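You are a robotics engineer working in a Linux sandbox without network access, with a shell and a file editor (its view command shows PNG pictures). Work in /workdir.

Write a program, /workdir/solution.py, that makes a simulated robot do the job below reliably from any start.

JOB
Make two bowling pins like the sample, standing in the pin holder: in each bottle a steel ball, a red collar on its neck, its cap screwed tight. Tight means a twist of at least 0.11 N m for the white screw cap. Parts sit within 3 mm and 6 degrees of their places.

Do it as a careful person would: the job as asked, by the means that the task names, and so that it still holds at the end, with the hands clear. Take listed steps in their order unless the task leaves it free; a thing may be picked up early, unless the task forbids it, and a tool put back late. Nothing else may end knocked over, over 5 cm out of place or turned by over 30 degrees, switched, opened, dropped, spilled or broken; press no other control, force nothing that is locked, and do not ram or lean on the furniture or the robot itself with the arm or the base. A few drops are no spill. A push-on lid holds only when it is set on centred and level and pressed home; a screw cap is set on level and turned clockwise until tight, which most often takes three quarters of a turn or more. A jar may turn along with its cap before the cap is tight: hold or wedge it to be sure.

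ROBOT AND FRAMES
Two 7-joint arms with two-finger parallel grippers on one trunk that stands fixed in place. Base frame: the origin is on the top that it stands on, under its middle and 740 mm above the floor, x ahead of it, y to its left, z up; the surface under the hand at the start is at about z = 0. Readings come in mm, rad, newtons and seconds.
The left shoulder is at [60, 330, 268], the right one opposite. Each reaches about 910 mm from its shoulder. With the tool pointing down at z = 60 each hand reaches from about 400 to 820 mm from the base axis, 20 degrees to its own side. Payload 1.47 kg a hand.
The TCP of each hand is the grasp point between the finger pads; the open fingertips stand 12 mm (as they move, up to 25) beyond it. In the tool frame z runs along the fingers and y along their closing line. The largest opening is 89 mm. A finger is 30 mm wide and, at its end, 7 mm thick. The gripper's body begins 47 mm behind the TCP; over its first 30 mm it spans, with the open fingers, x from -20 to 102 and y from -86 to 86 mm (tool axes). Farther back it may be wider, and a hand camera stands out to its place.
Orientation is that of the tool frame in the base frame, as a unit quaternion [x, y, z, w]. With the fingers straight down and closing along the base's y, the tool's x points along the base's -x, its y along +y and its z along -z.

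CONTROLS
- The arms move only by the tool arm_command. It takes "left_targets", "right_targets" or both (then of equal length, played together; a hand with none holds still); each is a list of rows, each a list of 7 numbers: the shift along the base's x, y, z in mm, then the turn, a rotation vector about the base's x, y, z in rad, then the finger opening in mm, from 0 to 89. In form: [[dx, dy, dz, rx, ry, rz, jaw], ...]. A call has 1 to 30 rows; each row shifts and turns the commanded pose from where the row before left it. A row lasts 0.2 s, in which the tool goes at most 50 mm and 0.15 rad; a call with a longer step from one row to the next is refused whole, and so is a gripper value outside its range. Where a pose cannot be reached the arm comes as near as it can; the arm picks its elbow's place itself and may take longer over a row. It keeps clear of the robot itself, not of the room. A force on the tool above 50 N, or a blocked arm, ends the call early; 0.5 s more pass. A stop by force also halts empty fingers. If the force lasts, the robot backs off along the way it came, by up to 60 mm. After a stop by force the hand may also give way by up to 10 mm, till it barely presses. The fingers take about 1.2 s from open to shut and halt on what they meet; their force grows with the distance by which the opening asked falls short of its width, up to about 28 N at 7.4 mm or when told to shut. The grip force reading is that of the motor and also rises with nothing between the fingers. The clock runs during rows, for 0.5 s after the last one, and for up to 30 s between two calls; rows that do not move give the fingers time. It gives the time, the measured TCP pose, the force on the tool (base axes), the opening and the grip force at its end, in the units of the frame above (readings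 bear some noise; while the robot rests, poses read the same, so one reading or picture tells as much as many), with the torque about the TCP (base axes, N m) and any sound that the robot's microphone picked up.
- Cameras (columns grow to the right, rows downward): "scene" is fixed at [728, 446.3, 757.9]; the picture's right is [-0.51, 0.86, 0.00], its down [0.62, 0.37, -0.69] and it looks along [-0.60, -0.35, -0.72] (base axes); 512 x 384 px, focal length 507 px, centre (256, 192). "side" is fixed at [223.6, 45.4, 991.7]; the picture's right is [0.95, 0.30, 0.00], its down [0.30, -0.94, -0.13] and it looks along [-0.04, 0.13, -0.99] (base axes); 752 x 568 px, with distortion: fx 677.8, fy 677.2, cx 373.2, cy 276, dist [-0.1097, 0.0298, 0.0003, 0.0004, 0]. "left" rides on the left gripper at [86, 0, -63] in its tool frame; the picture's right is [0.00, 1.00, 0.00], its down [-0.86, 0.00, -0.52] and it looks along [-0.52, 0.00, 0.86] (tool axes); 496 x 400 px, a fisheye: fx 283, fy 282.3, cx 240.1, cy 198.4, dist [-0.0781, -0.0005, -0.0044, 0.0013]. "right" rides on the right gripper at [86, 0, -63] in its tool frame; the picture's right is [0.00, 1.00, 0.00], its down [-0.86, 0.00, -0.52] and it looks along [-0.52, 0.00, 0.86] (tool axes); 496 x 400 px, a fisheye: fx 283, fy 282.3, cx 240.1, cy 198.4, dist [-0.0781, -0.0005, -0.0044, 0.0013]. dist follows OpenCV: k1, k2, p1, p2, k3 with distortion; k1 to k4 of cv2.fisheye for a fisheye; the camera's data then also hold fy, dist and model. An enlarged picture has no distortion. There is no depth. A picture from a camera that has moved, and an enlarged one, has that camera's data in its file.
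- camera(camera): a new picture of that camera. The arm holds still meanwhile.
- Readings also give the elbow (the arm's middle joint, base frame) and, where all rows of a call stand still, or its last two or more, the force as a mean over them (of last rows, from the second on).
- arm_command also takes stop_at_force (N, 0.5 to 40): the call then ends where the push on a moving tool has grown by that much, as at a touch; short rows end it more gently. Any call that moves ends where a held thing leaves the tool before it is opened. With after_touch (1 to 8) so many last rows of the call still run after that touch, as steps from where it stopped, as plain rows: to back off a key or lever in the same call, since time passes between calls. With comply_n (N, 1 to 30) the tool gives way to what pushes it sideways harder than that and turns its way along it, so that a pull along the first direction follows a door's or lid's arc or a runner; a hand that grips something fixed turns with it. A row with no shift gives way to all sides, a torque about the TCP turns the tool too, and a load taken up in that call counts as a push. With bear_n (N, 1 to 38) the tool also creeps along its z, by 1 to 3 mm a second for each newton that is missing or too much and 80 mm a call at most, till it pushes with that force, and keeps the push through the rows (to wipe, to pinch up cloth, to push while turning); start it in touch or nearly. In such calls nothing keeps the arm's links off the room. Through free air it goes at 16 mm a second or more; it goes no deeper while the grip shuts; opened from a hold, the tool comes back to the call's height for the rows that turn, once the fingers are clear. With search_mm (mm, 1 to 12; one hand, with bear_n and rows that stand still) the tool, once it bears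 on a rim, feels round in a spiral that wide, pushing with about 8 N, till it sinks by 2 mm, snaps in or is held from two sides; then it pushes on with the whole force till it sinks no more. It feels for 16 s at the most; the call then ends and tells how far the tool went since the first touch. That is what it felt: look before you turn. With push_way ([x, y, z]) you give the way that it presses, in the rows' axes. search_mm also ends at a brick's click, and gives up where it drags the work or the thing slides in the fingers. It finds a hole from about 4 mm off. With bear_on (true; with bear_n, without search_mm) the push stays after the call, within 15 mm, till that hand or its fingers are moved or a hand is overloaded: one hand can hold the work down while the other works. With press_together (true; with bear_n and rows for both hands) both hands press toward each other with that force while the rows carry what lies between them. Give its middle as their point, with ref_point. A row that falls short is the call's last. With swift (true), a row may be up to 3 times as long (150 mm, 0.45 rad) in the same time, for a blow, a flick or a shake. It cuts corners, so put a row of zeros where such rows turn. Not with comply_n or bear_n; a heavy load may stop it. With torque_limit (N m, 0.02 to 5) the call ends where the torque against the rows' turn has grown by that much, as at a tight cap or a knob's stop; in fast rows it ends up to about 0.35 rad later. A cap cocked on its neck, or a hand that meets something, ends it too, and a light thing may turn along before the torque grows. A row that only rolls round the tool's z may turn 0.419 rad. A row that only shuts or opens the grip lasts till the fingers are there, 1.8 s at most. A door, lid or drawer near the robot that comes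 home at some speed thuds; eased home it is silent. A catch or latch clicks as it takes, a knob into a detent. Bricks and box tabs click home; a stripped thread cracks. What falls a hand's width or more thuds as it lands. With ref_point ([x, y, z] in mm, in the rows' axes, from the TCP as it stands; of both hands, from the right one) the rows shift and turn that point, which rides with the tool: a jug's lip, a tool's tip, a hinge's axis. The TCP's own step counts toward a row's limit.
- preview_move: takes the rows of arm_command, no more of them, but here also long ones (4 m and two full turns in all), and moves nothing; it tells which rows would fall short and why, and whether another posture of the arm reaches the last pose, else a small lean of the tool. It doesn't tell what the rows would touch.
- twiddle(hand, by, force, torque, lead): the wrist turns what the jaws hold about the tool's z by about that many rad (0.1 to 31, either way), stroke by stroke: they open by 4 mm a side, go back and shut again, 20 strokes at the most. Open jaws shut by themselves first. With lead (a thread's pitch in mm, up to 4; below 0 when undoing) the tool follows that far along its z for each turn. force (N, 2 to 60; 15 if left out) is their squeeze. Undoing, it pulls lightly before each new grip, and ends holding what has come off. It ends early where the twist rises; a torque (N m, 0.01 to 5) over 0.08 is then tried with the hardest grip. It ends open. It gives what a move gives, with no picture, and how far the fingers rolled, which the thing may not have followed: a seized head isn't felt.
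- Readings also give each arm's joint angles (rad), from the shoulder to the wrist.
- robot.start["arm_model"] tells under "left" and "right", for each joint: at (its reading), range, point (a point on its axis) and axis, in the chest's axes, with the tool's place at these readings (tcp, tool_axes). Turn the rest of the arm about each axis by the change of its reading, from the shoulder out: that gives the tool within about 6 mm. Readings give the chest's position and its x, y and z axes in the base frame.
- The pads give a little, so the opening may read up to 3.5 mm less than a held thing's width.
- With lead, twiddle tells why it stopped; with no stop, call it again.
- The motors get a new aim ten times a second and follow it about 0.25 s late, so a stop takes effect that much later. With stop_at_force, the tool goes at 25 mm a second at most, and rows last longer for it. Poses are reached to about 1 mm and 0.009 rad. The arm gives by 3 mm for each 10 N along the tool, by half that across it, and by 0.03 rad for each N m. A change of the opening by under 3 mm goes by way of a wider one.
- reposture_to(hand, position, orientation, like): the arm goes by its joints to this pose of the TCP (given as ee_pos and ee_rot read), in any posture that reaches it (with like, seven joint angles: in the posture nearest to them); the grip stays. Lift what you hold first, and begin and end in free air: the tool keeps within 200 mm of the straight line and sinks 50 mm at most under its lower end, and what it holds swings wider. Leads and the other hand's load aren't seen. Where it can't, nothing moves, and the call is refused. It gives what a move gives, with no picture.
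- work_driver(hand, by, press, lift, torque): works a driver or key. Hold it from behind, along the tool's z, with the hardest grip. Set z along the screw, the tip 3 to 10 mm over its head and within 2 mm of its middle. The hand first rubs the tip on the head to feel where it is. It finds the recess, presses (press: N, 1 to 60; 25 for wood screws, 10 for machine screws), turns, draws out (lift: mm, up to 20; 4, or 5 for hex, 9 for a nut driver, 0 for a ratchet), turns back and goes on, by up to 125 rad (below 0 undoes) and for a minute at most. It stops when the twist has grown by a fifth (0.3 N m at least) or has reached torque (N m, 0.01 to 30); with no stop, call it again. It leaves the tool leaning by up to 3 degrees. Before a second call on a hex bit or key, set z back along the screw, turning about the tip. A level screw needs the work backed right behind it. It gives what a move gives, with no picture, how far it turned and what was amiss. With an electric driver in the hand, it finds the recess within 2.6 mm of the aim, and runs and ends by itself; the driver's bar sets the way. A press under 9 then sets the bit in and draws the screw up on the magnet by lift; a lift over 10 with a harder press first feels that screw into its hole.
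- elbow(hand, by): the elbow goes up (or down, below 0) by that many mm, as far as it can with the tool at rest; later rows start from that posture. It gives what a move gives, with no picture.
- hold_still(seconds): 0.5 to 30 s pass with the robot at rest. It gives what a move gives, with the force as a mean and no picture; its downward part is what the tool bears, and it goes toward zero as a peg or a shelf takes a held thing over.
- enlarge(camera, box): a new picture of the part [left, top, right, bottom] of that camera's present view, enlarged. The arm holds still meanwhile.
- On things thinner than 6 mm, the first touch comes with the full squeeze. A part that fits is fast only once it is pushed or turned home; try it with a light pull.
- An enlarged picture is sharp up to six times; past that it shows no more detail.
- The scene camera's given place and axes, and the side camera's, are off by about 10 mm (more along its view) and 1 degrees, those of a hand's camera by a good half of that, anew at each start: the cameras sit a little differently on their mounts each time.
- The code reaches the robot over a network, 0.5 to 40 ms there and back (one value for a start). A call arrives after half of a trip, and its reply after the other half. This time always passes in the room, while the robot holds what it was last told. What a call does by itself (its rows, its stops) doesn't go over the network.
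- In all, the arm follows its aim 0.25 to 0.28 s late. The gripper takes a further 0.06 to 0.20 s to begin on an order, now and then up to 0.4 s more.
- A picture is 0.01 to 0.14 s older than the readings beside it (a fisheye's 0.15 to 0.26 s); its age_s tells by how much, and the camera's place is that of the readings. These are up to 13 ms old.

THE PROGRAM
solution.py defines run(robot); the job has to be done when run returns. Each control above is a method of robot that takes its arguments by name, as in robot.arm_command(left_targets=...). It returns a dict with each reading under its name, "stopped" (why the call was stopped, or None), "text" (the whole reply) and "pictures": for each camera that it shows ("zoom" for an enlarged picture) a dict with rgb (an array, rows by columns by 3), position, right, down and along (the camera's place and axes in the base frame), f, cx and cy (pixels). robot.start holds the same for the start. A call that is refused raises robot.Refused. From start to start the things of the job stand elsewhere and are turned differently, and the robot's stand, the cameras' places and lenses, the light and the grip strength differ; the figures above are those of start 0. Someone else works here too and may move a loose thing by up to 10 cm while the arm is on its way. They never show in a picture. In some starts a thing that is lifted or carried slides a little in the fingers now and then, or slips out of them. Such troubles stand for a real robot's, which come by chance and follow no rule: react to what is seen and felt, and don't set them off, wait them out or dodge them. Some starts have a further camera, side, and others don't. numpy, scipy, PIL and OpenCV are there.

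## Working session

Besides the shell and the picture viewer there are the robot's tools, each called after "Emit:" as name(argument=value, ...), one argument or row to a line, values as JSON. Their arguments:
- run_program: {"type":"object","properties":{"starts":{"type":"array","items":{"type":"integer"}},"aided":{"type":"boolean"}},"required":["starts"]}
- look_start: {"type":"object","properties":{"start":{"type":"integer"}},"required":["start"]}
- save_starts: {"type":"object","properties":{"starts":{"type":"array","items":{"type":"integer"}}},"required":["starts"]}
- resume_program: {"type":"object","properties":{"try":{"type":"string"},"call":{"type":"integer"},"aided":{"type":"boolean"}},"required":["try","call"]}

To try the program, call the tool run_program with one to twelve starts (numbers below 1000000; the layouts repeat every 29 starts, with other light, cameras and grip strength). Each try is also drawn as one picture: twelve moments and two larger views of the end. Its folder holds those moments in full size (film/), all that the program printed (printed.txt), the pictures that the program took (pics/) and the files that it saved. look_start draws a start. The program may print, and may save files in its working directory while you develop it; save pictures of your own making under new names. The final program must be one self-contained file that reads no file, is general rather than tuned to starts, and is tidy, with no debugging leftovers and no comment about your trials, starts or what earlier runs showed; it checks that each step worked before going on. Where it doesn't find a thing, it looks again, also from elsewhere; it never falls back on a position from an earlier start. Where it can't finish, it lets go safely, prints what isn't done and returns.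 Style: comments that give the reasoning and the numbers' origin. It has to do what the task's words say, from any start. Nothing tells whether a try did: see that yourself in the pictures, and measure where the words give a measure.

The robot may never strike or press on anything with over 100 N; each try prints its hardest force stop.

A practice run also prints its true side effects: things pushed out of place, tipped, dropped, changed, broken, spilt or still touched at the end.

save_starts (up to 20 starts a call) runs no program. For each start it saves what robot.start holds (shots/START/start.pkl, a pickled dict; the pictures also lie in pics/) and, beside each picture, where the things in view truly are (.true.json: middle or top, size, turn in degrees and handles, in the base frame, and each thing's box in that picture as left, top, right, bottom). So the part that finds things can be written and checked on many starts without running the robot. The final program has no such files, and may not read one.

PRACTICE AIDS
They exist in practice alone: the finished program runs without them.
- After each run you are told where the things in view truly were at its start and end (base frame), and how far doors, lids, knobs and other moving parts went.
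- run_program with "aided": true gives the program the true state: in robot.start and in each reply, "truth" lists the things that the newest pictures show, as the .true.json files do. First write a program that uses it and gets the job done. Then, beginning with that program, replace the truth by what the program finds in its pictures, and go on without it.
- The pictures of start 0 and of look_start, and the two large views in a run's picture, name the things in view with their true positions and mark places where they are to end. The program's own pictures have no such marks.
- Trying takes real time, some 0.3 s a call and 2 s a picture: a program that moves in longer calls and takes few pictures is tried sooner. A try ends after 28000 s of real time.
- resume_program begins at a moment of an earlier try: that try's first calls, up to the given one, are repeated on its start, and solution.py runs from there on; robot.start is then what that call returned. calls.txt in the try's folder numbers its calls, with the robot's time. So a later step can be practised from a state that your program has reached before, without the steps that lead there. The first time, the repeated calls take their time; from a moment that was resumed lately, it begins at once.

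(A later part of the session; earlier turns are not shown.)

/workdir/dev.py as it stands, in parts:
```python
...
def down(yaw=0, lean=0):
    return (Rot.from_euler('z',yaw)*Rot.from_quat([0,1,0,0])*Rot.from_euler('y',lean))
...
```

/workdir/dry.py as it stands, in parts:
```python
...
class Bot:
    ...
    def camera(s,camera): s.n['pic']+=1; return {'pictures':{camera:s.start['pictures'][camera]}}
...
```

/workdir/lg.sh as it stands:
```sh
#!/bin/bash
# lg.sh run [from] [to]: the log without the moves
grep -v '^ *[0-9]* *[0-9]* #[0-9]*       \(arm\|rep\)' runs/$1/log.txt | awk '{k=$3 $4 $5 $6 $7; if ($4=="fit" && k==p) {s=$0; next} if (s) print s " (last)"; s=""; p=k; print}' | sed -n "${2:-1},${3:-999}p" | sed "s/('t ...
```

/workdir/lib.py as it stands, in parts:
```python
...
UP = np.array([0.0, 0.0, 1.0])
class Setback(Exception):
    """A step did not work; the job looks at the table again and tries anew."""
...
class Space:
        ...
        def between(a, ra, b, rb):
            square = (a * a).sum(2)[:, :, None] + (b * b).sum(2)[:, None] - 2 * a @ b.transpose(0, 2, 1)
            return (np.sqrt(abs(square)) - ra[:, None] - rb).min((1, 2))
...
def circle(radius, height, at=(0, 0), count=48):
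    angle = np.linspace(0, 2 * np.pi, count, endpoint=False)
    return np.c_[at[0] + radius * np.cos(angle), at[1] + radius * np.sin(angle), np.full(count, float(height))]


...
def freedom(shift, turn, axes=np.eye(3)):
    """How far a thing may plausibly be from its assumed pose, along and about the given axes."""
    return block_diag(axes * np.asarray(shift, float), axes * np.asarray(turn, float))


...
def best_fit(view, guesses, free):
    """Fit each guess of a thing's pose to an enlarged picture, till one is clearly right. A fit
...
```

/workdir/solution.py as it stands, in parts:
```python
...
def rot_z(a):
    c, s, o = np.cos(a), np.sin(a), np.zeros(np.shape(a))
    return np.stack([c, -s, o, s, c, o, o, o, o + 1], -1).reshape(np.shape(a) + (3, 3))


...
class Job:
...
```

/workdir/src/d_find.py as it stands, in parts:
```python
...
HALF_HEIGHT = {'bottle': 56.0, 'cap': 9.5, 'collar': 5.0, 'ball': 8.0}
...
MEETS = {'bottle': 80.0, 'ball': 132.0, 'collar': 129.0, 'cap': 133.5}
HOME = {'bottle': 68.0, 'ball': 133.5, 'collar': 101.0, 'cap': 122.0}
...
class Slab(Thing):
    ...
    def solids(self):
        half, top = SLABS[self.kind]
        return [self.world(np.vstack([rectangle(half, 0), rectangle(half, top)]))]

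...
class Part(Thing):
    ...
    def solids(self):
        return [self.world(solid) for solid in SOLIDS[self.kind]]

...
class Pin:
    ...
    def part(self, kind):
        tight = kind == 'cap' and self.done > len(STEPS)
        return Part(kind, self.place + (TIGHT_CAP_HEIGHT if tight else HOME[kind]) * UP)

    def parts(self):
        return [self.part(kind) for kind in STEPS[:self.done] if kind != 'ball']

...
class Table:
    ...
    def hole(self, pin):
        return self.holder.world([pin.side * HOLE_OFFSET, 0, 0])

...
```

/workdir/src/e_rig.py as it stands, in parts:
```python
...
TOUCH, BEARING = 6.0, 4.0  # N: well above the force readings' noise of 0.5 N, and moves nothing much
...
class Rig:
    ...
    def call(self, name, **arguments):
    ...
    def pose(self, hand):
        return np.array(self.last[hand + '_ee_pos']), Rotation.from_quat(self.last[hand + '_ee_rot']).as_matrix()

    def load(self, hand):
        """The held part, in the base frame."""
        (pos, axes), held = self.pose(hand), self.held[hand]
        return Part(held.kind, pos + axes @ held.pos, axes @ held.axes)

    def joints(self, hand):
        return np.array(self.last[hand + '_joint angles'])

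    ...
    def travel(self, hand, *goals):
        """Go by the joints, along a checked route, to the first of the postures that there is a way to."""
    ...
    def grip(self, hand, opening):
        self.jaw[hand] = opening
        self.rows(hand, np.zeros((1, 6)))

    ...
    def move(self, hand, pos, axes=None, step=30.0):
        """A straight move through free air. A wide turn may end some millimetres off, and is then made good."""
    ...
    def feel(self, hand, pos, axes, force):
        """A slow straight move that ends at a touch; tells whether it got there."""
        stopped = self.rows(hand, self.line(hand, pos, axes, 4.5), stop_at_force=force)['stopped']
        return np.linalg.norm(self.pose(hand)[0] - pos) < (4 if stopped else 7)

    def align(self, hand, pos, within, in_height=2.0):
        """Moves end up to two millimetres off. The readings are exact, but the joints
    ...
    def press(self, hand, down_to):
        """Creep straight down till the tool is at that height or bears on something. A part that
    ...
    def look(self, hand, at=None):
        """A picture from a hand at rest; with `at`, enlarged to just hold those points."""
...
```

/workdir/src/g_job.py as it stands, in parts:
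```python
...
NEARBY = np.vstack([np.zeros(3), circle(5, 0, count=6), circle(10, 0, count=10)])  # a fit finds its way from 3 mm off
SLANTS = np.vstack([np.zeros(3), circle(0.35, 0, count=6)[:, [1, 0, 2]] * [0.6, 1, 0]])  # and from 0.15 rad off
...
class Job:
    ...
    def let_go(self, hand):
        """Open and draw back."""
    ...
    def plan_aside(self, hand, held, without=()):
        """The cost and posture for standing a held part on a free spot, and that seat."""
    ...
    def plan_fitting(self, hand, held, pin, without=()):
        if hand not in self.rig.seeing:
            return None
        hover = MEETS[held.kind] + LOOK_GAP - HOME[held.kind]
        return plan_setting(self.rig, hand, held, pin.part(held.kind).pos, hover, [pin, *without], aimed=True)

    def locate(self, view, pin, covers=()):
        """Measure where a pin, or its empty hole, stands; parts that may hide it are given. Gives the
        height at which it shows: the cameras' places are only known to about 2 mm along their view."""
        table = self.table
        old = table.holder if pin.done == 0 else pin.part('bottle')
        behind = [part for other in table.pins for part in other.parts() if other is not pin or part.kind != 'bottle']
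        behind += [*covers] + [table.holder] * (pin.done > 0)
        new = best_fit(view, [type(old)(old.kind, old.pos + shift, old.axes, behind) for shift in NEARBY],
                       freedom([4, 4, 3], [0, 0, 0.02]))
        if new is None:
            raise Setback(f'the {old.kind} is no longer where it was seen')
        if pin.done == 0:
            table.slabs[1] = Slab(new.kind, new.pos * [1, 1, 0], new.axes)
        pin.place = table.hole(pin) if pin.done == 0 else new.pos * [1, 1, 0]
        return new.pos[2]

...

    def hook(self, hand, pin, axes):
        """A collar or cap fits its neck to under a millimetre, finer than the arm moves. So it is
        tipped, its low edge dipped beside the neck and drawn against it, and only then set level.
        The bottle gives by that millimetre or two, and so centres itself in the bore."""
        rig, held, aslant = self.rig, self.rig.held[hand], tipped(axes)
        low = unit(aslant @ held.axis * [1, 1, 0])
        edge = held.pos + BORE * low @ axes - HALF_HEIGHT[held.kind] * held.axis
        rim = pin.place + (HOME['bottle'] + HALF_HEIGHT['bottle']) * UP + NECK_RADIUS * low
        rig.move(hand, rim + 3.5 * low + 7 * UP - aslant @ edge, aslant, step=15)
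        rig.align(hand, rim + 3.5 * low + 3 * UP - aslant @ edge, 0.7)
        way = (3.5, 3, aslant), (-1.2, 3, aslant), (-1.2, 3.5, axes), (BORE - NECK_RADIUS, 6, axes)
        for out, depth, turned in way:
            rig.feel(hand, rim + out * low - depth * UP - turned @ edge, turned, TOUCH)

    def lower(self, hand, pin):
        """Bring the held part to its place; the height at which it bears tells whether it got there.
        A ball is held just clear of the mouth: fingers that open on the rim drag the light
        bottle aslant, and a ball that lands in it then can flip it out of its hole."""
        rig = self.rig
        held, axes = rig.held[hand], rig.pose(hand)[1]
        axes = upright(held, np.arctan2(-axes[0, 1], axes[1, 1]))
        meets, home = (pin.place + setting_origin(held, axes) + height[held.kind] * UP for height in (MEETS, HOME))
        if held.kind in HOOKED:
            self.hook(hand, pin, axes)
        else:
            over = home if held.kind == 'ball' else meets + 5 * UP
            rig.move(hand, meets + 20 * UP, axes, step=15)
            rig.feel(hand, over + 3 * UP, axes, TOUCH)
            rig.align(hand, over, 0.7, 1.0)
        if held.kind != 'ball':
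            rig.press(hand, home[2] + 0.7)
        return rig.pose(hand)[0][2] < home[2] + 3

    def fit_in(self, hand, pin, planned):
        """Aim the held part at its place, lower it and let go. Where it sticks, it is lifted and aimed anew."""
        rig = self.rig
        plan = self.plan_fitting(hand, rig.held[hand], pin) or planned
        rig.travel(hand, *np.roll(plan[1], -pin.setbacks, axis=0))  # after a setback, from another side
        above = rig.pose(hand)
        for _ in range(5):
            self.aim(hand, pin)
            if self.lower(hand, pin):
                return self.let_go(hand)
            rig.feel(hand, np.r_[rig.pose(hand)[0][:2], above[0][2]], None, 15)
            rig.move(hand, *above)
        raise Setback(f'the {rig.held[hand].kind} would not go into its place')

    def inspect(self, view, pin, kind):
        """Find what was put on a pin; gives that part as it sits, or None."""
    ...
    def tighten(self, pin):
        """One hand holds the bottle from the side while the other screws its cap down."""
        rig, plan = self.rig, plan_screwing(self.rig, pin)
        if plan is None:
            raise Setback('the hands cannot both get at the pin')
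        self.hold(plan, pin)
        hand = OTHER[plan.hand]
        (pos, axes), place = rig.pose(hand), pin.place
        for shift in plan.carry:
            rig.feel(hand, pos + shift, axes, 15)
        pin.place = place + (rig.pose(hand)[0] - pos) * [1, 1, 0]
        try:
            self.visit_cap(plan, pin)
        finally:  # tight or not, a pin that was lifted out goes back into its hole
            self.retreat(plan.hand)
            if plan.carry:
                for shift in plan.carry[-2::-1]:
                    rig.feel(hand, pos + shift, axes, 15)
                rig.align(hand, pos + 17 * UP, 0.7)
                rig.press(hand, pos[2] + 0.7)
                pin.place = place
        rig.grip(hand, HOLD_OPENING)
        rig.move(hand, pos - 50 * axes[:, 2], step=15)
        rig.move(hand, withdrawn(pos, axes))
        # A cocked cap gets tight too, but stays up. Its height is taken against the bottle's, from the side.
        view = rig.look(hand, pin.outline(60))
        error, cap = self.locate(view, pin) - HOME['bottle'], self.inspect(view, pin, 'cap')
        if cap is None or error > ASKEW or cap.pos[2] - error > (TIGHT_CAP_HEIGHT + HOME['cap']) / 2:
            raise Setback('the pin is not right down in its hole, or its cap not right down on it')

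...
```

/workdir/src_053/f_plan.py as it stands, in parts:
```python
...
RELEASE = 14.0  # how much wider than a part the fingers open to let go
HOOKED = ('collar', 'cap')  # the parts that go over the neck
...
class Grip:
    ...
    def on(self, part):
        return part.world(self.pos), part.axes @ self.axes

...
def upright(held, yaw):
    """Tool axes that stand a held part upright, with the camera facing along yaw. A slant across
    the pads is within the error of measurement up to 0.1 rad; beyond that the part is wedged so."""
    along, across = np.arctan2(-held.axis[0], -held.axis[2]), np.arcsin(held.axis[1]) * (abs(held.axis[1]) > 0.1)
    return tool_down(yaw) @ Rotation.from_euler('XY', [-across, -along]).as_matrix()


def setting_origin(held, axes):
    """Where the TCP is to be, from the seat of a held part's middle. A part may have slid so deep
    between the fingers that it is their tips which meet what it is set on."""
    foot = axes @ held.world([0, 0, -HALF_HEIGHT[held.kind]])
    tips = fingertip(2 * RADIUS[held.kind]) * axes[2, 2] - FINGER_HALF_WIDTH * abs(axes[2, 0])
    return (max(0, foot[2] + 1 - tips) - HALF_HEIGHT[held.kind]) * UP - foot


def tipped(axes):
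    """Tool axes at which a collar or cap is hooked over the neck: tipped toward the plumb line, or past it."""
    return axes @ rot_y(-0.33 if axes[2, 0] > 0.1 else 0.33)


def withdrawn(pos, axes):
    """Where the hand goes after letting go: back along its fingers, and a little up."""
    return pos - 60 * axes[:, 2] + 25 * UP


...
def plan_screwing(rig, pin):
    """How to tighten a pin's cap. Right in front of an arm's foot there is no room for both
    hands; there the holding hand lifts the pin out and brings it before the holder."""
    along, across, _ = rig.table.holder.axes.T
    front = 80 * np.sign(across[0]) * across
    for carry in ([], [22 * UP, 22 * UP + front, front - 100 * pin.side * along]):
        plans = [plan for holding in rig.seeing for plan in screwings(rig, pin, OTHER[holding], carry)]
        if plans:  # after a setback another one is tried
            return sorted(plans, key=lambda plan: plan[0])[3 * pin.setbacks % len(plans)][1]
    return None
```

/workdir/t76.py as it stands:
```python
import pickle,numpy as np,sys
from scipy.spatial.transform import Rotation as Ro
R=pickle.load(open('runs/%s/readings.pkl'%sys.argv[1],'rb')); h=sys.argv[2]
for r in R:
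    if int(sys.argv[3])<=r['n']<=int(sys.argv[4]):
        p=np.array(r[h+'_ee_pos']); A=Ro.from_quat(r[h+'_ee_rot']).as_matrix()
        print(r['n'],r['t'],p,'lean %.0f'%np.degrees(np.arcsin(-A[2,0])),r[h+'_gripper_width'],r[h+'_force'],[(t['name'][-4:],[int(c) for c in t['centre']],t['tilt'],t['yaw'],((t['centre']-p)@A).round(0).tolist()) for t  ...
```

```bash
cd /workdir && W=150 ./lg.sh 071_start755634 | grep -n -i "ball" | head -20; cat t66.py; cat diag3.py
```

```text
21: 92 98 #69 take left lean 0 open 36 cost 0.0 ball [349. 284. 26.]
22: 94 102 #73 fit measure<look_closely v17 ball 0.85/34 [348.6 282.9 26. ] moved [-0.5 -0.7 0. ] tilt 0.0 ([349.0, 284.0, 26.0], 0)
23: 95 102 #74 fit look_closely<take v18 ball 0.89/79 [348.2 283.3 26. ] moved [-0.4 0.4 0. ] tilt 0.0 ([349.0, 284.0, 26.0], 0)
25: 101 114 #84 fit aim<fit_in v19 ball 0.90/49 [269.3 116.9 164.4] moved [-0.5 0.2 0.6] tilt 0.2 ([271.0, 117.0, 164.0], 1)
27: 104 122 #91 is_home pin-1:1 ball left
28: 106 124 #93 fit locate<holds_ball v20 bottle 0.17/233 [272.4 116.5 46.2] moved [ 1.9 -0.2 -21.8] tilt 0.0 ([236.0, 123.0, 52.0], 64)
29: 108 124 #93 fit locate<holds_ball v20 bottle 0.14/255 [277.6 112.2 64.9] moved [-0.9 1.4 -3.1] tilt 0.0 ([236.0, 123.0, 52.0], 64) (last)
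60: 221 284 #191 take left lean -15 open 36 cost 0.3 ball [287. 403. 14.]
61: 224 294 #194 fit measure<look_closely v64 ball 0.90/29 [286.3 402. 14. ] moved [-0.4 -0.8 0. ] tilt 0.0 ([287.0, 403.0, 14.0], 0)
62: 225 294 #195 fit look_closely<take v65 ball 0.94/69 [286. 402.4 14. ] moved [-0.3 0.4 0. ] tilt 0.0 ([287.0, 403.0, 14.0], 0)
64: 231 305 #203 fit aim<fit_in v66 ball 0.78/51 [275.4 206.3 165.6] moved [-0.4 0. 1. ] tilt 0.2 ([277.0, 207.0, 165.0], 8)
66: 235 314 #210 is_home pin1:1 ball left
67: 236 315 #212 fit locate<holds_ball v67 bottle 0.90/233 [269.2 203.3 66.6] moved [-0.3 0.1 -1.4] tilt 0.0 ([270.0, 203.0, 68.0], 0)
# all ball drops: the bottle before, after the first opening, and after the hand has left
import pickle, numpy as np,glob,sys
from scipy.spatial.transform import Rotation as Ro
out=[]
for d in sorted(glob.glob('runs/%s*/readings.pkl'%sys.argv[1])):
    R=[r for r in pickle.load(open(d,'rb')) if r.get('truth') and r['name']=='arm_command']
    for i,r in enumerate(R[1:-3],1):
        for h in('left','right'):
            w0,w1=R[i-1][h+'_gripper_width'],r[h+'_gripper_width']
            if 14<w0<17.5 and w1>18 and r[h+'_ee_pos'][2]>130:
                p=np.array(r[h+'_ee_pos']); A=Ro.from_quat(r[h+'_ee_rot']).as_matrix()
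                def near(r,k):
                    T=[t for t in r['truth'] if t['name'].endswith(k) and np.linalg.norm((p-t['centre'])[:2])<60]; return min(T,key=lambda t:np.linalg.norm((p-t['centre'])[:2])) if T else None
                B=[near(R[i+k],'bottle') for k in (-1,0,1,2)]; S=[near(R[i+k],'ball') for k in (-1,0,1,2)]
                if not all(B): continue
                out.append((abs((B[3]['yaw']-B[0]['yaw']+180)%360-180),[b['tilt'] for b in B],[int(s['centre'][2]) if s else 0 for s in S],round(np.degrees(np.arcsin(-A[2,0]))),w1,round(((B[0]['centre']-p)@A)[1].item(),1),d[5:-13]))
a=np.array([o[0] for o in out]); print(len(out),'yaw',np.percentile(a,[25,50,75,90,97]),'stuck',sum(o[2][1]>100 for o in out))
for o in sorted(out):
    if o[2][1]>100 or max(o[1][1:])>1 or o[0]>int(sys.argv[2]): print(*o)
import numpy as np,time
from scipy.spatial.transform import Rotation as Ro
def run(robot):
    r=robot.start; h='right' if r['right_gripper_width']<18 else 'left'
    def cmd(rows,**k): return robot.arm_command(**{h+'_targets':[[*map(float,x)] for x in rows]},**k)
    p=np.array(r[h+'_ee_pos'])
    def near(r,k):
        T=[t for t in r['truth'] if t['name'].endswith(k)]; return min(T,key=lambda t:np.linalg.norm((p-t['centre'])[:2]))
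    r=cmd([[0,0,LIFT,0,0,0,0],[0]*7])
    for _ in range(3):
        e=(np.array(near(r,'bottle')['centre'])-near(r,'ball')['centre'])[:2]+OFF
        if abs(e).max()>0.6: r=cmd([[*(0.8*e),0,0,0,0,0],[0]*7])
    print(near(r,'bottle')['centre'],near(r,'ball')['centre'],r[h+'_force'])
    r=cmd([[0,0,0.01,0,0,0,24]]); out=[]
    for k in range(10):
        out.append((near(r,'bottle')['tilt'],int(near(r,'ball')['centre'][2]))); time.sleep(0.03); r=robot.camera(camera=h)
    print(out)
```

```bash
cd /workdir && sed -n 18,108p src/d_find.py; python3 t76.py 071_start755634 left 84 93 | cut -c1-220
```

```text
STEPS = ('bottle', 'ball', 'collar', 'cap')  # in the order in which they go in; then the cap is tightened
# Heights of a part's middle in the holder: where it first meets its place, and where it is home.
# The ball is let go just over the mouth. A cap rests on the thread, and sinks as it is screwed on.
MEETS = {'bottle': 80.0, 'ball': 132.0, 'collar': 129.0, 'cap': 133.5}
HOME = {'bottle': 68.0, 'ball': 133.5, 'collar': 101.0, 'cap': 122.0}
TIGHT_CAP_HEIGHT = 118.0
# The same parts as spheres, for keeping a carried one clear of things.
SPHERES = {'bottle': chain((0, 0, -37, 20), (0, 0, 10, 20), (0, 0, 44, 12)), 'ball': np.array([[0, 0, 0, 8.0]]),
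           'cap': np.c_[circle(6, 0, count=6), [9] * 6], 'collar': np.c_[circle(13, 0, count=8), [4.8] * 8]}


class Thing:
    """A thing's kind and pose. Slabs have their origin on the table, parts in their middle.
    `behind` lists parts that may hide it in a picture."""

    def __init__(self, kind, pos, axes=np.eye(3), behind=()):
        self.kind, self.pos, self.axes, self.behind = kind, np.array(pos, float), axes, behind

    def world(self, points):
        return np.asarray(points, float) @ self.axes.T + self.pos


class Slab(Thing):
    def outlines(self, view):
        half, top = SLABS[self.kind]
        if self.kind == 'board':
            return [silhouette(view, self.solids()[0], 8, 'light', -1)]
        holes = (-HOLE_OFFSET, HOLE_OFFSET) if self.kind == 'holder' else ()
        return [polygon(self.world(rectangle(half, top)), 4, 'light')] + [
            polygon(self.world(circle(HOLE_RADIUS, top, (x, 0))), 3, 'light', -1) for x in holes]

    def solids(self):
        half, top = SLABS[self.kind]
        return [self.world(np.vstack([rectangle(half, 0), rectangle(half, top)]))]

    def covers(self, points, margin=0.0):
        return (abs(((points - self.pos) @ self.axes)[..., :2]) < np.add(SLABS[self.kind][0], margin)).all(-1)

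    def blocks(self):
        half, top = SLABS[self.kind]
        return [block(self.pos, top, half=half, yaw=np.arctan2(self.axes[1, 0], self.axes[0, 0]))]


class Part(Thing):
    @property
    def axis(self):
        return self.axes[:, 2]

    @property
    def tilt(self):
        return float(np.arccos(np.clip(self.axis[2], -1, 1)))

    def solids(self):
        return [self.world(solid) for solid in SOLIDS[self.kind]]

    def holds(self, point, margin=6.0):
        local = (point - self.pos) @ self.axes
        return np.hypot(*local[:2]) < RADIUS[self.kind] + margin and abs(local[2]) < HALF_HEIGHT[self.kind] + margin

    def blocks(self):
        tops = [solid[:, 2].max() for solid in self.solids()]
        if self.tilt > 0.8:
            return [block(self.pos, max(tops), half=(HALF_HEIGHT[self.kind], RADIUS[self.kind]),
                          yaw=np.arctan2(self.axis[1], self.axis[0]))]
        return [block(self.pos, top, max(knot[0] for knot in piece)) for top, piece in zip(tops, PROFILES[self.kind])]

    def outlines(self, view):
        """From afar only the silhouette's hue tells; an enlarged picture shows every edge."""
        sharp = view.fisheye is None
        shade = 'colour' if sharp else {'collar': 'redness', 'ball': 'steel'}.get(self.kind, 'whiteness')
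        spacing = 0.8 if sharp else max(1.2, np.linalg.norm(self.pos - view.pos) / 100)
        solids, half = self.solids(), HALF_HEIGHT[self.kind]
        facing = unit(view.pos - self.world([0, 0, half])) @ self.axis
        found = [silhouette(view, solid, spacing, shade) for solid in solids]
        if self.kind == 'bottle':
            found = [edge.only(overlap(view, edge.points, other) < -1) for edge, other in zip(found, solids[::-1])]
            if facing > (0.15 if sharp else 0.5):
                found.append(polygon(self.world(circle(MOUTH_RADIUS, half)), spacing, 'light', -1))
        if self.kind == 'cap' and not sharp:  # its side may take on the wood's hue, but its top stays bright
            found.append(polygon(self.world(circle(RADIUS['cap'], half)), spacing, 'light'))
        if self.kind == 'collar':  # one sees through it where both ends of the bore are open
            ends = [self.world(circle(BORE, side * half)) for side in (1, -1)]
            for end, other in zip(ends, ends[::-1]):
                edge = polygon(end, spacing, shade, -1)
                found.append(edge.only(overlap(view, edge.points, other) > 0))
        return found


# ---------------------------------------------------------------- finding them

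def plane(xs, ys):
85 115.3 [270.7 118.3 170.5] lean -0 15.9 [1.0, 0.0, -0.4] [('ttle', [271, 116, 68], 0, 63.0, [1.0, -1.0, 103.0]), ('ball', [272, 118, 152], 2, -107.0, [-1.0, -1.0, 19.0])] []
86 116.8 [271.1 115.4 154. ] lean 0 15.9 [-0.2, 0.4, -0.4] [('ttle', [271, 116, 68], 0, 63.0, [-0.0, 0.0, 86.0]), ('ball', [272, 116, 136], 1, -107.0, [-1.0, -0.0, 18.0])] []
87 117.7 [270.9 115.7 153.1] lean 0 15.9 [1.7, -0.4, 0.0] [('ttle', [271, 116, 68], 0, 63.0, [-0.0, 0.0, 85.0]), ('ball', [272, 116, 135], 1, -107.0, [-1.0, -0.0, 18.0])] []
88 118.6 [271.1 116.5 151.8] lean 0 15.9 [0.1, 0.2, -0.3] [('ttle', [271, 116, 68], 0, 63.0, [0.0, -1.0, 84.0]), ('ball', [272, 117, 134], 1, -107.0, [-1.0, -0.0, 18.0])] []
89 119.8 [271.1 116.5 151.7] lean 0 30.1 [1.1, 0.5, -0.2] [('ttle', [236, 123, 52], 64, 66.0, [27.0, 23.0, 100.0]), ('ball', [270, 119, 26], 169, -67.0, [-0.0, 2.0, 126.0])] ['heard: thud']
90 121.3 [270.2 115.9 190.5] lean 0 30.1 [0.6, -0.1, -0.3] [('ttle', [236, 123, 52], 64, 66.0, [26.0, 23.0, 139.0]), ('ball', [270, 119, 26], 169, -67.0, [-1.0, 2.0, 165.0])] []
91 122.4 [273.2 116.9 236.6] lean 0 30.1 [0.7, -0.3, -0.1] [('ttle', [236, 123, 52], 64, 66.0, [29.0, 24.0, 185.0]), ('ball', [270, 119, 26], 169, -67.0, [2.0, 3.0, 211.0])] []
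92 123.8 [317.4 144.2 173.6] lean -23 30.1 [-0.2, 0.5, 0.5] [('ball', [270, 119, 26], 169, -67.0, [-8.0, 2.0, 157.0])] []
```

```bash
cd /workdir && grep -n "^MEETS\|^HOME\|# The ball is\|# Heights of" src_053/d_find.py runs/068_start439862/solution.py; awk '/def open_bearing/,/def line/' runs/068_start439862/solution.py | head -20; awk '/def let_go/,/def plan_aside/' runs/068_start439862/solution.py | head -20;  awk '/def fit_in/,/def inspect/' runs/068_start439862/solution.py | head -50; python3 t66.py '06[78]' 360
```

```text
src_053/d_find.py:19:# Heights of a part's middle in the holder: where it first meets its place, and where it is home.
src_053/d_find.py:20:# The ball is let go in the mouth, with the fingertips on its rim.
src_053/d_find.py:22:MEETS = {'bottle': 80.0, 'ball': 132.0, 'collar': 129.0, 'cap': 133.5}
src_053/d_find.py:23:HOME = {'bottle': 68.0, 'ball': 131.0, 'collar': 101.0, 'cap': 122.0}
runs/068_start439862/solution.py:641:# Heights of a part's middle in the holder: where it first meets its place, and where it is home.
runs/068_start439862/solution.py:642:# The ball is let go in the mouth, with the fingertips on its rim.
runs/068_start439862/solution.py:644:MEETS = {'bottle': 80.0, 'ball': 132.0, 'collar': 129.0, 'cap': 133.5}
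runs/068_start439862/solution.py:645:HOME = {'bottle': 68.0, 'ball': 131.0, 'collar': 101.0, 'cap': 122.0}
    def open_bearing(self, hand, opening):
        """Open the fingers while they press down. The push takes a second to build up."""
        rows = [[0.0] * 6 + [float(jaw)] for jaw in [self.jaw[hand]] * 5 + [opening] * 8]
        self.jaw[hand] = opening
        self.call('arm_command', **{hand + '_targets': rows}, bear_n=TOUCH, push_way=[0, 0, -1])

    def line(self, hand, pos, axes, step):
    def let_go(self, hand):
        """Open and draw back. A falling ball can kick the light bottle out of its hole, so at first
        the fingers open only just enough for the ball, and hold the bottle down by its rim."""
        rig, width = self.rig, self.rig.width(hand)
        kind, rig.held[hand] = rig.held[hand].kind, None
        if kind == 'ball':
            rig.open_bearing(hand, width + 3.6)
        rig.grip(hand, width + RELEASE)
        pos, axes = rig.pose(hand)
        rig.move(hand, pos - 35 * axes[:, 2] + 4 * UP, step=12)
        rig.move(hand, withdrawn(pos, axes))

    def plan_aside(self, hand, held, without=()):
    def fit_in(self, hand, pin, planned):
        """Lower the held part to its place. The height at which it bears tells whether it went home."""
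        rig = self.rig
        kind, plan = rig.held[hand].kind, self.plan_fitting(hand, rig.held[hand], pin) or planned
        rig.travel(hand, *np.roll(plan[1], -pin.setbacks, axis=0))  # after a setback, from another side
        above = rig.pose(hand)
        for _ in range(5):
            self.aim(hand, pin)
            held, axes = rig.held[hand], rig.pose(hand)[1]
            axes = upright(held, np.arctan2(-axes[0, 1], axes[1, 1]))
            origin = pin.place + setting_origin(held, axes)
            if kind in HOOKED:
                self.hook(hand, pin, axes)
            else:
                rig.move(hand, origin + (MEETS[kind] + 20) * UP, axes, step=15)
                rig.feel(hand, origin + (MEETS[kind] + 8) * UP, axes, TOUCH)
                rig.align(hand, origin + (MEETS[kind] + 5) * UP, 0.7)
            rig.press(hand, origin[2] + HOME[kind] + 0.7)
            if rig.pose(hand)[0][2] < origin[2] + HOME[kind] + 3:
                return self.let_go(hand)
            rig.feel(hand, np.r_[rig.pose(hand)[0][:2], above[0][2]], None, 15)
            rig.move(hand, *above)
        raise Setback(f'the {kind} would not go into its place')

    def inspect(self, view, pin, kind):
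44 yaw [0. 0. 1. 1. 3.] stuck 2
0.0 [0, 0, 3, 0] [131, 23, 24, 24] 0 20.1 -1.5 067_start276
0.0 [0, 0, 3, 0] [131, 23, 24, 24] 0 20.3 0.9 068_start51877
0.0 [0, 0, 3, 0] [131, 23, 24, 24] 15 20.2 0.4 067_start289
0.0 [0, 0, 3, 0] [131, 24, 24, 24] -30 19.2 -0.9 067_start273
0.0 [0, 0, 3, 0] [131, 24, 24, 24] -15 19.1 -2.3 068_start95066
0.0 [0, 0, 3, 0] [131, 24, 24, 24] 0 19.8 1.2 068_start84210
0.0 [0, 0, 3, 0] [131, 24, 24, 24] 15 19.3 1.4 068_start289
0.0 [0, 0, 4, 0] [131, 24, 24, 24] 15 19.3 0.2 067_start2911
0.0 [0, 0, 4, 0] [131, 24, 25, 24] 0 19.1 1.4 067_start263
0.0 [0, 0, 4, 0] [132, 24, 24, 24] 0 19.1 0.8 067_start264
0.0 [0, 1, 3, 0] [127, 24, 24, 24] -45 19.3 0.8 067_start2911
0.0 [0, 1, 4, 0] [131, 24, 24, 24] 30 19.3 -1.2 068_start106733
0.0 [0, 1, 5, 0] [131, 24, 25, 24] 15 19.3 0.7 068_start73551
0.0 [0, 2, 0, 0] [131, 24, 24, 24] 15 19.4 -0.4 067_start289
1.0 [0, 0, 3, 0] [131, 24, 24, 24] 0 20.1 -2.1 068_start73551
1.0 [0, 0, 4, 0] [130, 24, 24, 24] -15 19.5 -0.6 068_start217480
1.0 [0, 0, 4, 0] [130, 24, 25, 24] -15 19.5 0.4 067_start261
1.0 [1, 1, 4, 0] [131, 24, 25, 24] 15 19.8 0.2 068_start40113
2.0 [0, 1, 3, 0] [130, 24, 24, 24] -16 19.8 1.0 068_start84210
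3.0 [1, 2, 5, 0] [132, 129, 129, 24] -15 19.1 0.3 067_start261
6.0 [0, 1, 4, 66] [131, 128, 129, 26] -15 19.1 1.1 068_start439862
```

```bash
cd /workdir && cat > /tmp/e.py <<'EOF'
import sys; sys.path.insert(0,'/workdir'); from ed import *
sub('d_find.py',"# The ball is let go just over the mouth. A cap rests on the thread, and sinks as it is screwed on.\n",
"# The ball is let go in the mouth, with the fingertips on its rim.\n# A cap rests on the thread, and sinks as it is screwed on.\n")
sub('d_find.py',"'ball': 133.5, 'collar': 101.0","'ball': 131.0, 'collar': 101.0")
sub('e_rig.py','''    def line(self, hand, pos, axes, step):''','''    def open_bearing(self, hand, opening):
        """Open the fingers while they press down. The push takes a second to build up."""
        rows = [[0.0] * 6 + [float(jaw)] for jaw in [self.jaw[hand]] * 5 + [opening] * 8]
        self.jaw[hand] = opening
        self.call('arm_command', **{hand + '_targets': rows}, bear_n=TOUCH, push_way=[0, 0, -1])

    def line(self, hand, pos, axes, step):''')
between('g_job.py','    def let_go(self, hand):','    def plan_aside(','''    def let_go(self, hand):
        """Open and draw back. A ball that lands in the light bottle can flip it out of its hole, so the
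        fingers hold it down by its rim, just wide enough for the ball. Opening further there would drag it."""
        rig, width = self.rig, self.rig.width(hand)
        kind, rig.held[hand] = rig.held[hand].kind, None
        if kind == 'ball':
            rig.open_bearing(hand, width + 3.6)
            rig.move(hand, rig.pose(hand)[0] + 6 * UP, step=2)
        rig.grip(hand, width + RELEASE)
        pos, axes = rig.pose(hand)
        rig.move(hand, pos - 35 * axes[:, 2] + 4 * UP, step=12)
        rig.move(hand, withdrawn(pos, axes))

''')
between('g_job.py','    def locate(self, view, pin, covers=()):','    def hook(','''    def locate(self, view, pin, held=None):
        """Measure where a pin stands, or its hole if the held part is the bottle. Gives the height
        at which it shows: the cameras' places are only known to about 2 mm along their view."""
        table, empty = self.table, held is not None and held.kind == 'bottle'
        old = table.holder if empty else pin.part('bottle')
        behind = [part for other in table.pins for part in other.parts() if other is not pin or part.kind != 'bottle']
        behind += [thing for thing in (held, table.holder) if thing not in (None, old)]
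        new = best_fit(view, [type(old)(old.kind, old.pos + shift, old.axes, behind) for shift in NEARBY],
                       freedom([4, 4, 3], [0, 0, 0.02]))
        if new is None:
            raise Setback(f'the {old.kind} is no longer where it was seen')
        if empty:
            table.slabs[1] = Slab(new.kind, new.pos * [1, 1, 0], new.axes)
        pin.place = table.hole(pin) if empty else new.pos * [1, 1, 0]
        return new.pos[2]

    def aim(self, hand, pin):
        """Measure the held part and its place in one picture, so that the camera's errors cancel.
        The pads mostly centre a part between them to a degree or so; along them it may have slid or tipped."""
        rig = self.rig
        part, (pos, axes) = rig.load(hand), rig.pose(hand)
        level = MEETS[part.kind] - HALF_HEIGHT[part.kind]
        round_place = [circle(26, z, pin.place) for z in (level, max(level - 35, 24))]
        view = rig.look(hand, np.vstack(part.solids() + round_place))
        slants = np.zeros((1, 3)) if part.kind == 'ball' else SLANTS
        worn = [Part(other.kind, other.pos + part.pos - pin.part('bottle').pos)
                for other in pin.parts()[1:] if part.kind == 'bottle']
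        guesses = [Part(part.kind, part.pos + axes @ slide, turn @ part.axes, worn)
                   for turn in Rotation.from_rotvec(slants @ axes.T).as_matrix() for slide in NEARBY[:, [0, 2, 1]]]
        seen = best_fit(view, guesses, freedom([3, 0.5, 3], [0, 0, 0] if part.kind == 'ball' else [0.02, 0.1, 0], axes))
        if seen:
            rig.carry(hand, seen)
        self.locate(view, pin, rig.load(hand))

''')
between('g_job.py','    def lower(self, hand, pin):','    def inspect(','''    def lower(self, hand, pin):
        """Bring the held part to its place; the height at which it bears tells whether it got there."""
        rig = self.rig
        held, axes = rig.held[hand], rig.pose(hand)[1]
        axes = upright(held, np.arctan2(-axes[0, 1], axes[1, 1]))
        meets, home = (pin.place + setting_origin(held, axes) + height[held.kind] * UP for height in (MEETS, HOME))
        if held.kind in HOOKED:
            self.hook(hand, pin, axes)
        else:
            rig.move(hand, meets + 20 * UP, axes, step=15)
            rig.feel(hand, meets + 8 * UP, axes, TOUCH)
            rig.align(hand, meets + 5 * UP, 0.7)
        rig.press(hand, home[2] + 0.7)
        return rig.pose(hand)[0][2] < home[2] + 3

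    def seat(self, hand, pin):
        """Aim the held part at its place and lower it. Where it sticks, it is lifted and aimed anew."""
        rig, above = self.rig, self.rig.pose(hand)
        for _ in range(5):
            self.aim(hand, pin)
            if self.lower(hand, pin):
                return
            rig.feel(hand, np.r_[rig.pose(hand)[0][:2], above[0][2]], None, 15)
            rig.move(hand, *above)
        raise Setback(f'the {rig.held[hand].kind} would not go into its place')

    def fit_in(self, hand, pin, planned):
        """Bring the held part over to the pin, seat it and let go."""
        plan = self.plan_fitting(hand, self.rig.held[hand], pin) or planned
        self.rig.travel(hand, *np.roll(plan[1], -pin.setbacks, axis=0))  # after a setback, from another side
        self.seat(hand, pin)
        self.let_go(hand)

''')
sub('e_rig.py','''    def joints(self, hand):''','''    def carry(self, hand, part):
        """Note that a part, given in the base frame, is in that hand."""
        pos, axes = self.pose(hand)
        self.held[hand] = Part(part.kind, (part.pos - pos) @ axes, axes.T @ part.axes)

    def joints(self, hand):''')
sub('g_job.py','''                rig.align(hand, pos + 17 * UP, 0.7)
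                rig.press(hand, pos[2] + 0.7)
                pin.place = place
''','''                pin.place = place
                rig.carry(hand, pin.part('bottle'))
                self.seat(hand, pin)
                rig.held[hand], (pos, axes) = None, rig.pose(hand)
''')
sub('f_plan.py','[22 * UP, 22 * UP + front, front','[32 * UP, 32 * UP + front, front')
EOF
python3 /tmp/e.py && python3 build.py && cat rs.py && cat devpatch.py | head -120; cat dryall.sh
```

```text
1897 lines
from ds import *
def resurveys(pattern):
    for f in sorted(glob.glob(pattern)):
        run=f.split('/')[1]; log=open(f).read()
        if 'survey 1' not in log: continue
        used={int(n) for n in re.findall(r' v(\d+) ',log)}; N=len(glob.glob(f'runs/{run}/views/*'))
        groups=[list(g) for k,g in itertools.groupby(range(1,N+1),lambda n:n in used) if not k]
        groups=[g[i:i+10] for g in groups for i in range(0,len(g),10)]
        groups=[g for g in groups if len(g)>=8]
        lens={h:Lens() for h in HANDS}
        def load(g):
            D=[pickle.load(open(f'runs/{run}/views/{k:03d}.pkl','rb')) for k in g]; T={}
            for d in D:
                for t in d.get('truth') or []:
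                    if 'centre' in t: T[t['name'],tuple(np.round(np.array(t['centre'])/4))]=t
            return [View(d['pic'],lens[d['hand']],d['robot'],d['tool'][1]) for d in D],list(T.values())
        tb=Table()
        try: tb.update(load(groups[0])[0])
        except Setback: continue
        for g in groups[1:3]:
            views,T=load(g); yield run,views,tb,T


# ================= development logging
import pickle as _pk, copy as _cp, traceback as _tb, os as _os
np.set_printoptions(precision=1, suppress=True, linewidth=200)
_LOG = open('log.txt', 'w'); _T0 = time.time(); _S = dict(rig=None, n=0, truth=None, calls=0, views={})
def _log(*a):
    print('%4.0f %4.0f #%d' % (time.time() - _T0, _S['rig'].last['t'] if _S['rig'] else 0, _S['calls']), *a, file=_LOG, flush=True)
class _Stop(Exception): pass
_MAX = 650; _Q = []
_run = run
def run(robot):
    try: _run(robot)
    except _Stop: print('stopped by hand')
    _log('END')
_call = Rig.call
def _dcall(self, name, **k):
    _S['rig'] = self; _S['calls'] += 1
    if _os.path.exists('/workdir/STOP') or _os.path.exists('STOP') or _S['calls'] > _MAX: raise _Stop()
    try:
        r = _call(self, name, **k)
    except self.robot.Refused as e:
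        _log('   REFUSED', name, str(e)[:200], np.round(k.get('like', 0), 2), 'from', self.joints(k.get('hand', 'left'))); raise
    except Setback:
        _log('   LOST', self.last['stopped'], self.last['text'][-300:]); raise
    if r.get('truth'): _S['truth'] = r['truth']
    if 'left_ee_pos' in r:
        _Q.append(dict(n=_S['calls'], name=name, args=k, truth=r.get('truth'), **{a: b for a, b in r.items() if a not in ('pictures', 'truth')})); _pk.dump(_Q, open('readings.pkl', 'wb'))
    if name == 'preview_move' and 'short' in r['text']: _log('   PREVIEW', r['text'][:140])
    if name in ('camera', 'enlarge', 'preview_move', 'hold_still'): return r
    h = k.get('hand') or ('left' if 'left_targets' in k else 'right')
    extra = [l[:160] for l in r['text'].split('\n') if l and not l.startswith(('left_', 'right_', 'chest', 't:', 'stops so', 'hardest')) and 'joints allow' not in l]
    rows = k.get(h + '_targets', [])
    _log('     ', name[:3], h[0], len(rows), {a: b for a, b in k.items() if a in ('bear_n', 'stop_at_force', 'torque_limit')} or '', r[h + '_ee_pos'], 'F', r.get(h + '_mean force', r[h + '_force']),
         'Tz', r['left_ft_torque'][2], r['right_ft_torque'][2], 'w', r[h + '_gripper_width'], 'q7', r[h + '_joint angles'][6], r['stopped'] or '', extra or '')
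    return r
Rig.call = _dcall
_view = Rig.view
def _dview(self, hand, picture):
    v = _view(self, hand, picture); _S['n'] += 1; v.n = _S['n']; v.truth = _S['truth']; v.hand = hand; v.tool = self.pose(hand)
    _os.makedirs('views', exist_ok=True)
    _pk.dump(dict(pic=picture, hand=hand, robot=v.robot, tool=v.tool, truth=v.truth, fix=v.lens.fix, wood=v.lens.wood, width=self.width(hand)), open('views/%03d.pkl' % v.n, 'wb'))
    return v
Rig.view = _dview
_fit = fit; _FITS = []
def _d(t, top=True): return dict(kind=t.kind, pos=t.pos.copy(), axes=t.axes.copy(), behind=[_d(b, False) for b in t.behind if not b.behind or b.kind == 'holder'] if t.kind != 'holder' or top else [])
def fit(views, things, freedoms, reaches, lenses=()):
    before = [_d(t) for t in things]
    r = _fit(views, things, freedoms, reaches, lenses)
    if len(views) == 1:
        t, v = things[0], views[0]
        T = [x for x in (v.truth or []) if x['name'].split()[-1] == t.kind]
        T = min(T, key=lambda x: np.linalg.norm(t.pos - x['centre'])) if T else None
        import sys as _sys
        who = '<'.join([n for n in (_sys._getframe(1).f_code.co_name, _sys._getframe(2).f_code.co_name, _sys._getframe(3).f_code.co_name) if n != 'best_fit'][:2])
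        _log('   fit', who, 'v%d' % v.n, t.kind, '%.2f/%d' % r, t.pos, 'moved', t.pos - before[0]['pos'], 'tilt %.1f' % np.degrees(np.arccos(min(1, t.axes[2, 2]))), ('true', T['centre'], T['tilt']) if T else '')
        _FITS.append(dict(n=v.n, who=who, before=before[0], after=_d(t), free=freedoms[0], result=r)); _pk.dump(_FITS, open('fits.pkl', 'wb'))
    return r
def _wrap(cls, name):
    f = getattr(cls, name)
    def g(self, *a, **k):
        _log(name, *[x if isinstance(x, (str, int, float)) else (x.kind, x.pos.round().tolist()) if isinstance(x, Thing) else 'pin%d:%d' % (x.side, x.done) if isinstance(x, Pin)
                     else '%s lean %.0f open %.0f cost %.1f %s %s' % (x.hand, np.degrees(x.grip.lean), x.grip.opening, x.grip.cost, x.part.kind, x.part.pos.round()) if isinstance(x, Taking) else (x.hand, len(x.carry), x.yaws) if isinstance(x, Screwing) else '' for x in a])
        try: r = f(self, *a, **k)
        except Setback as e:
            _log('SETBACK in', name, e); raise
        if name == 'survey':
            _log(' found', [(p.kind[:3], p.pos.round().tolist(), round(np.degrees(p.tilt))) for p in self.table.loose], [p.done for p in self.table.pins], self.table.holder.pos)
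        return r
    setattr(cls, name, g)
for _n in ('survey', 'take', 'set_aside', 'fit_in', 'hook', 'is_home', 'tighten', 'hold', 'screw', 'clear_away', 'advance'): _wrap(Job, _n)

ATTEMPTS = 6
_adv = Job.advance
def _dadv(self, pin):
    if _os.path.exists('/workdir/EMPTY') and pin.done == 1 and pin.side < 0 and not pin.setbacks: self.holds_ball(pin)
    return _adv(self, pin)
Job.advance = _dadv
(OMP_NUM_THREADS=1 python3 dry.py ${1:-$(seq 0 2 28)} > /tmp/d0.txt 2>&1 &  OMP_NUM_THREADS=1 python3 dry.py ${2:-$(seq 1 2 28)} > /tmp/d1.txt 2>&1; wait); cat /tmp/d0.txt /tmp/d1.txt | tr '\n' ' ' | sed "s/Both pins are made./ok/g; s/'//g; s/  */ /g; s/{rep: //g; s/, arm: /+/g; s/, pic: [0-9]*}//g" | cut -c1-2000
```

```bash
cd /workdir && cat > /tmp/e.py <<'EOF'
import sys; sys.path.insert(0,'/workdir'); from ed import *
sub('g_job.py',"rig.carry(hand, pin.part('bottle'))","rig.carry(hand, Part('bottle', pin.part('bottle').pos + plan.carry[0]))")
EOF
python3 /tmp/e.py && python3 build.py; cat diag_head.py; echo ---; cat shim.py; echo ---; cat build.py; echo ---; grep -n "" runs/071_start591931/calls.txt | sed -n '318,332p' | cut -c1-150; sed -n 388,400p runs/071_start591931/log.txt >/dev/null; grep "#32[2-7] " runs/071_start591931/log.txt | cut -c1-120; python3 - <<'EOF'
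import pickle,numpy as np
for n in (39,40,41):
    d=pickle.load(open('/workdir/runs/071_start591931/views/%03d.pkl'%n,'rb')); print(d['hand'],d['fix'].round(4).tolist(),d['wood'].tolist())
EOF
```

```text
1897 lines
import numpy as np
from scipy.spatial.transform import Rotation as Ro
def show(n,r,h='left'):
    p=np.array(r[h+'_ee_pos']); A=Ro.from_quat(r[h+'_ee_rot']).as_matrix(); out=[]
    for t in r.get('truth') or []:
        if t['name'].endswith(('ball','bottle')) and t['centre'][1]>150: out.append('%s %s t%d in %s'%(t['name'][-6:],np.array(t['centre'],int),t['tilt'],((t['centre']-p)@A).round(1)))
    print(n,r['t'],p,'lean %.0f'%np.degrees(np.arcsin(-A[2,0])),r[h+'_gripper_width'],r[h+'_force'],*out,[l for l in r['text'].split('\n') if 'sound' in l or 'thud' in l])
---

_run2 = run
def run(robot):
    class P:
        def __getattr__(s, n): return getattr(robot, n)
    p = P(); st = dict(robot.hold_still(seconds=0.5)); st['pictures'] = {h: robot.camera(camera=h)['pictures'][h] for h in HANDS}; p.start = st
    _run2(p)
---
import glob,sys
parts=sorted(glob.glob('/workdir/src/*.py'))
txt=''.join(open(p).read().rstrip()+'\n\n\n' for p in parts).rstrip()+'\n'
open('/workdir/lib.py','w').write(txt)
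if len(sys.argv)>1: open('/workdir/solution.py','w').write(txt+(open('/workdir/devpatch.py').read() if sys.argv[1]=='dev' else ''))
print(len(txt.split('\n')),'lines')
---
318:318 499.8 s arm_command
319:319 500.9 s arm_command
320:320 502.1 s arm_command
321:321 503.2 s arm_command
322:322 504.3 s arm_command
323:323 505.6 s arm_command
324:324 507.4 s arm_command
325:325 510.4 s reposture_to
326:326 515.8 s arm_command
327:327 520.1 s arm_command
328:328 521.0 s arm_command
329:329 523.1 s arm_command
330:330 524.7 s arm_command
331:331 526.2 s arm_command
332:332 527.4 s arm_command
 384  504 #322       arm r 1  [296.2, 253.2, 136.8] F [0.18, 0.07, -0.33] Tz 0.01 0.02 w 42.9 q7 1.234  
 386  506 #323       arm r 4  [296.8, 252.6, 139.5] F [0.2, 0.0, 0.0] Tz 0.0 0.01 w 42.9 q7 0.986  
 387  507 #324       arm r 6  [297.5, 252.6, 207.3] F [-0.4, -0.6, -0.8] Tz 0.0 -0.01 w 42.9 q7 0.991  
 391  510 #325       rep r 0  [417.5, -383.9, 331.0] F [0.2, 1.4, 0.0] Tz 0.05 -0.01 w 42.9 q7 0.991  
 395  516 #326       arm l 24 {'stop_at_force': 15} [311.3, 357.6, 82.3] F [0.4, 0.4, 0.0] Tz -0.03 0.02 w 38.0 q7 -2.55
 399  520 #327       arm l 19 {'stop_at_force': 15} [230.6, 358.2, 82.9] F [0.5, -0.4, -0.9] Tz -0.02 0.0 w 38.0 q7 -2.5
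right [-1.2231, -1.5578, -0.9719, 0.0034, 0.0085, -0.01] [205.0, 165.0, 131.0]
left [2.9861, 0.4389, -5.1836, -0.004, 0.0068, -0.0085] [178.0, 149.0, 122.0]
right [-1.2231, -1.5578, -0.9719, 0.0034, 0.0085, -0.01] [205.0, 165.0, 131.0]
```

```bash
cd /workdir && python3 build.py dev && cat >> solution.py <<'EOF'

def _run(robot):
    job=Job(robot); rig=job.rig; tb=job.table
    rig.lens['left'].fix=np.array([2.9861, 0.4389, -5.1836, -0.004, 0.0068, -0.0085]); rig.lens['left'].wood=np.float32([178,149,122])
    T={t['name']:t for t in robot.camera(camera='scene')['truth']}
    tb.slabs=[Slab('board',[300,200,0],rot_z(np.pi/2)),Slab('holder',[220,311,0],rot_z(np.pi/2))]
    for p in tb.pins: p.place=tb.hole(p); p.done=4
    pin=tb.pins[1]; h='left'
    rig.jaw[h]=0
    rig.move(h,np.array([231.2,357,60.9+32]))
    rig.carry(h,Part('bottle',[219.1,353.6,100]))
    job.seat(h,pin); rig.held[h]=None
    pos,axes=rig.pose(h)
    rig.grip(h,62); rig.move(h,pos-50*axes[:,2],step=15)
EOF
cat shim.py >> solution.py
```

```text
1897 lines
```

Emit:
resume_program(
  try="071_start591931",
  call=327,
  aided=true,
)

```text
start 591931: the program crashed; ended at 535 s after 13 calls; force stops 0; side effects: big pin2 is still touched; picture: runs/072_start591931/film.png
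truly, at the start (base frame, mm): empty white bottle middle [117.0, 112.0, 56.0], turned -165.0 degrees; steel ball middle [225.0, 475.0, 14.0], turned 85.0 degrees; red collar middle [31.0, 464.0, 5.0], turned -146.0 degrees; empty white bottle middle [84.0, 216.0, 56.0], turned -154.0 degrees; steel ball middle [258.0, 584.0, 8.0], turned 2.0 degrees; red collar middle [113.0, 407.0, 5.0], turned -95.0 degrees; white screw cap middle [379.0, 388.0, 10.0], turned 10.0 degrees; white screw cap middle [326.0, 239.0, 16.0], turned 13.0 degrees; folded t-shirt middle [39.0, 700.0, 31.0], turned 91.0 degrees; folded t-shirt middle [39.0, 708.0, 10.0], turned 89.0 degrees; green long-sleeved shirt middle [269.0, -101.0, 26.0]; red t-shirt middle [298.0, 730.0, 22.0]; pin work board middle [260.0, 310.0, 73.0], turned 90.0 degrees
truly, at the end (base frame, mm): empty white bottle middle [218.0, 268.0, 68.0], turned -168.0 degrees; steel ball middle [218.0, 268.0, 24.0], turned 66.0 degrees; red collar middle [236.0, 358.0, 103.0], turned 160.0 degrees; empty white bottle middle [225.0, 355.0, 72.0], turned -165.0 degrees; steel ball middle [212.0, 353.0, 29.0], turned -71.0 degrees; red collar middle [218.0, 267.0, 101.0], turned -112.0 degrees; white screw cap middle [239.0, 358.0, 119.0], turned 115.0 degrees; white screw cap middle [218.0, 268.0, 118.0], turned -145.0 degrees; pin holder middle [216.0, 310.0, 15.0], turned 93.0 degrees; pin work board middle [260.0, 310.0, 73.0], turned 90.0 degrees; red t-shirt middle [298.0, 730.0, 22.0]; folded t-shirt middle [39.0, 700.0, 31.0], turned 91.0 degrees; folded t-shirt middle [39.0, 708.0, 10.0], turned 89.0 degrees; green long-sleeved shirt middle [269.0, -101.0, 26.0]
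Traceback (most recent call last):
  File "solution.py", line 1995, in run
    _run2(p)
    ~~~~~^^^
  File "solution.py", line 1909, in run
    try: _run(robot)
         ~~~~^^^^^^^
  File "solution.py", line 1986, in _run
    job.seat(h,pin); rig.held[h]=None
    ~~~~~~~~^^^^^^^
  File "solution.py", line 1678, in seat
    self.aim(hand, pin)
    ~~~~~~~~^^^^^^^^^^^
  File "solution.py", line 1643, in aim
    self.locate(view, pin, rig.load(hand))
    ~~~~~~~~~~~^^^^^^^^^^^^^^^^^^^^^^^^^^^
  File "solution.py", line 1621, in locate
    raise Setback(f'the {old.kind} is no longer where it was seen')
<run_path>.Setback: the holder is no longer where it was seen
```

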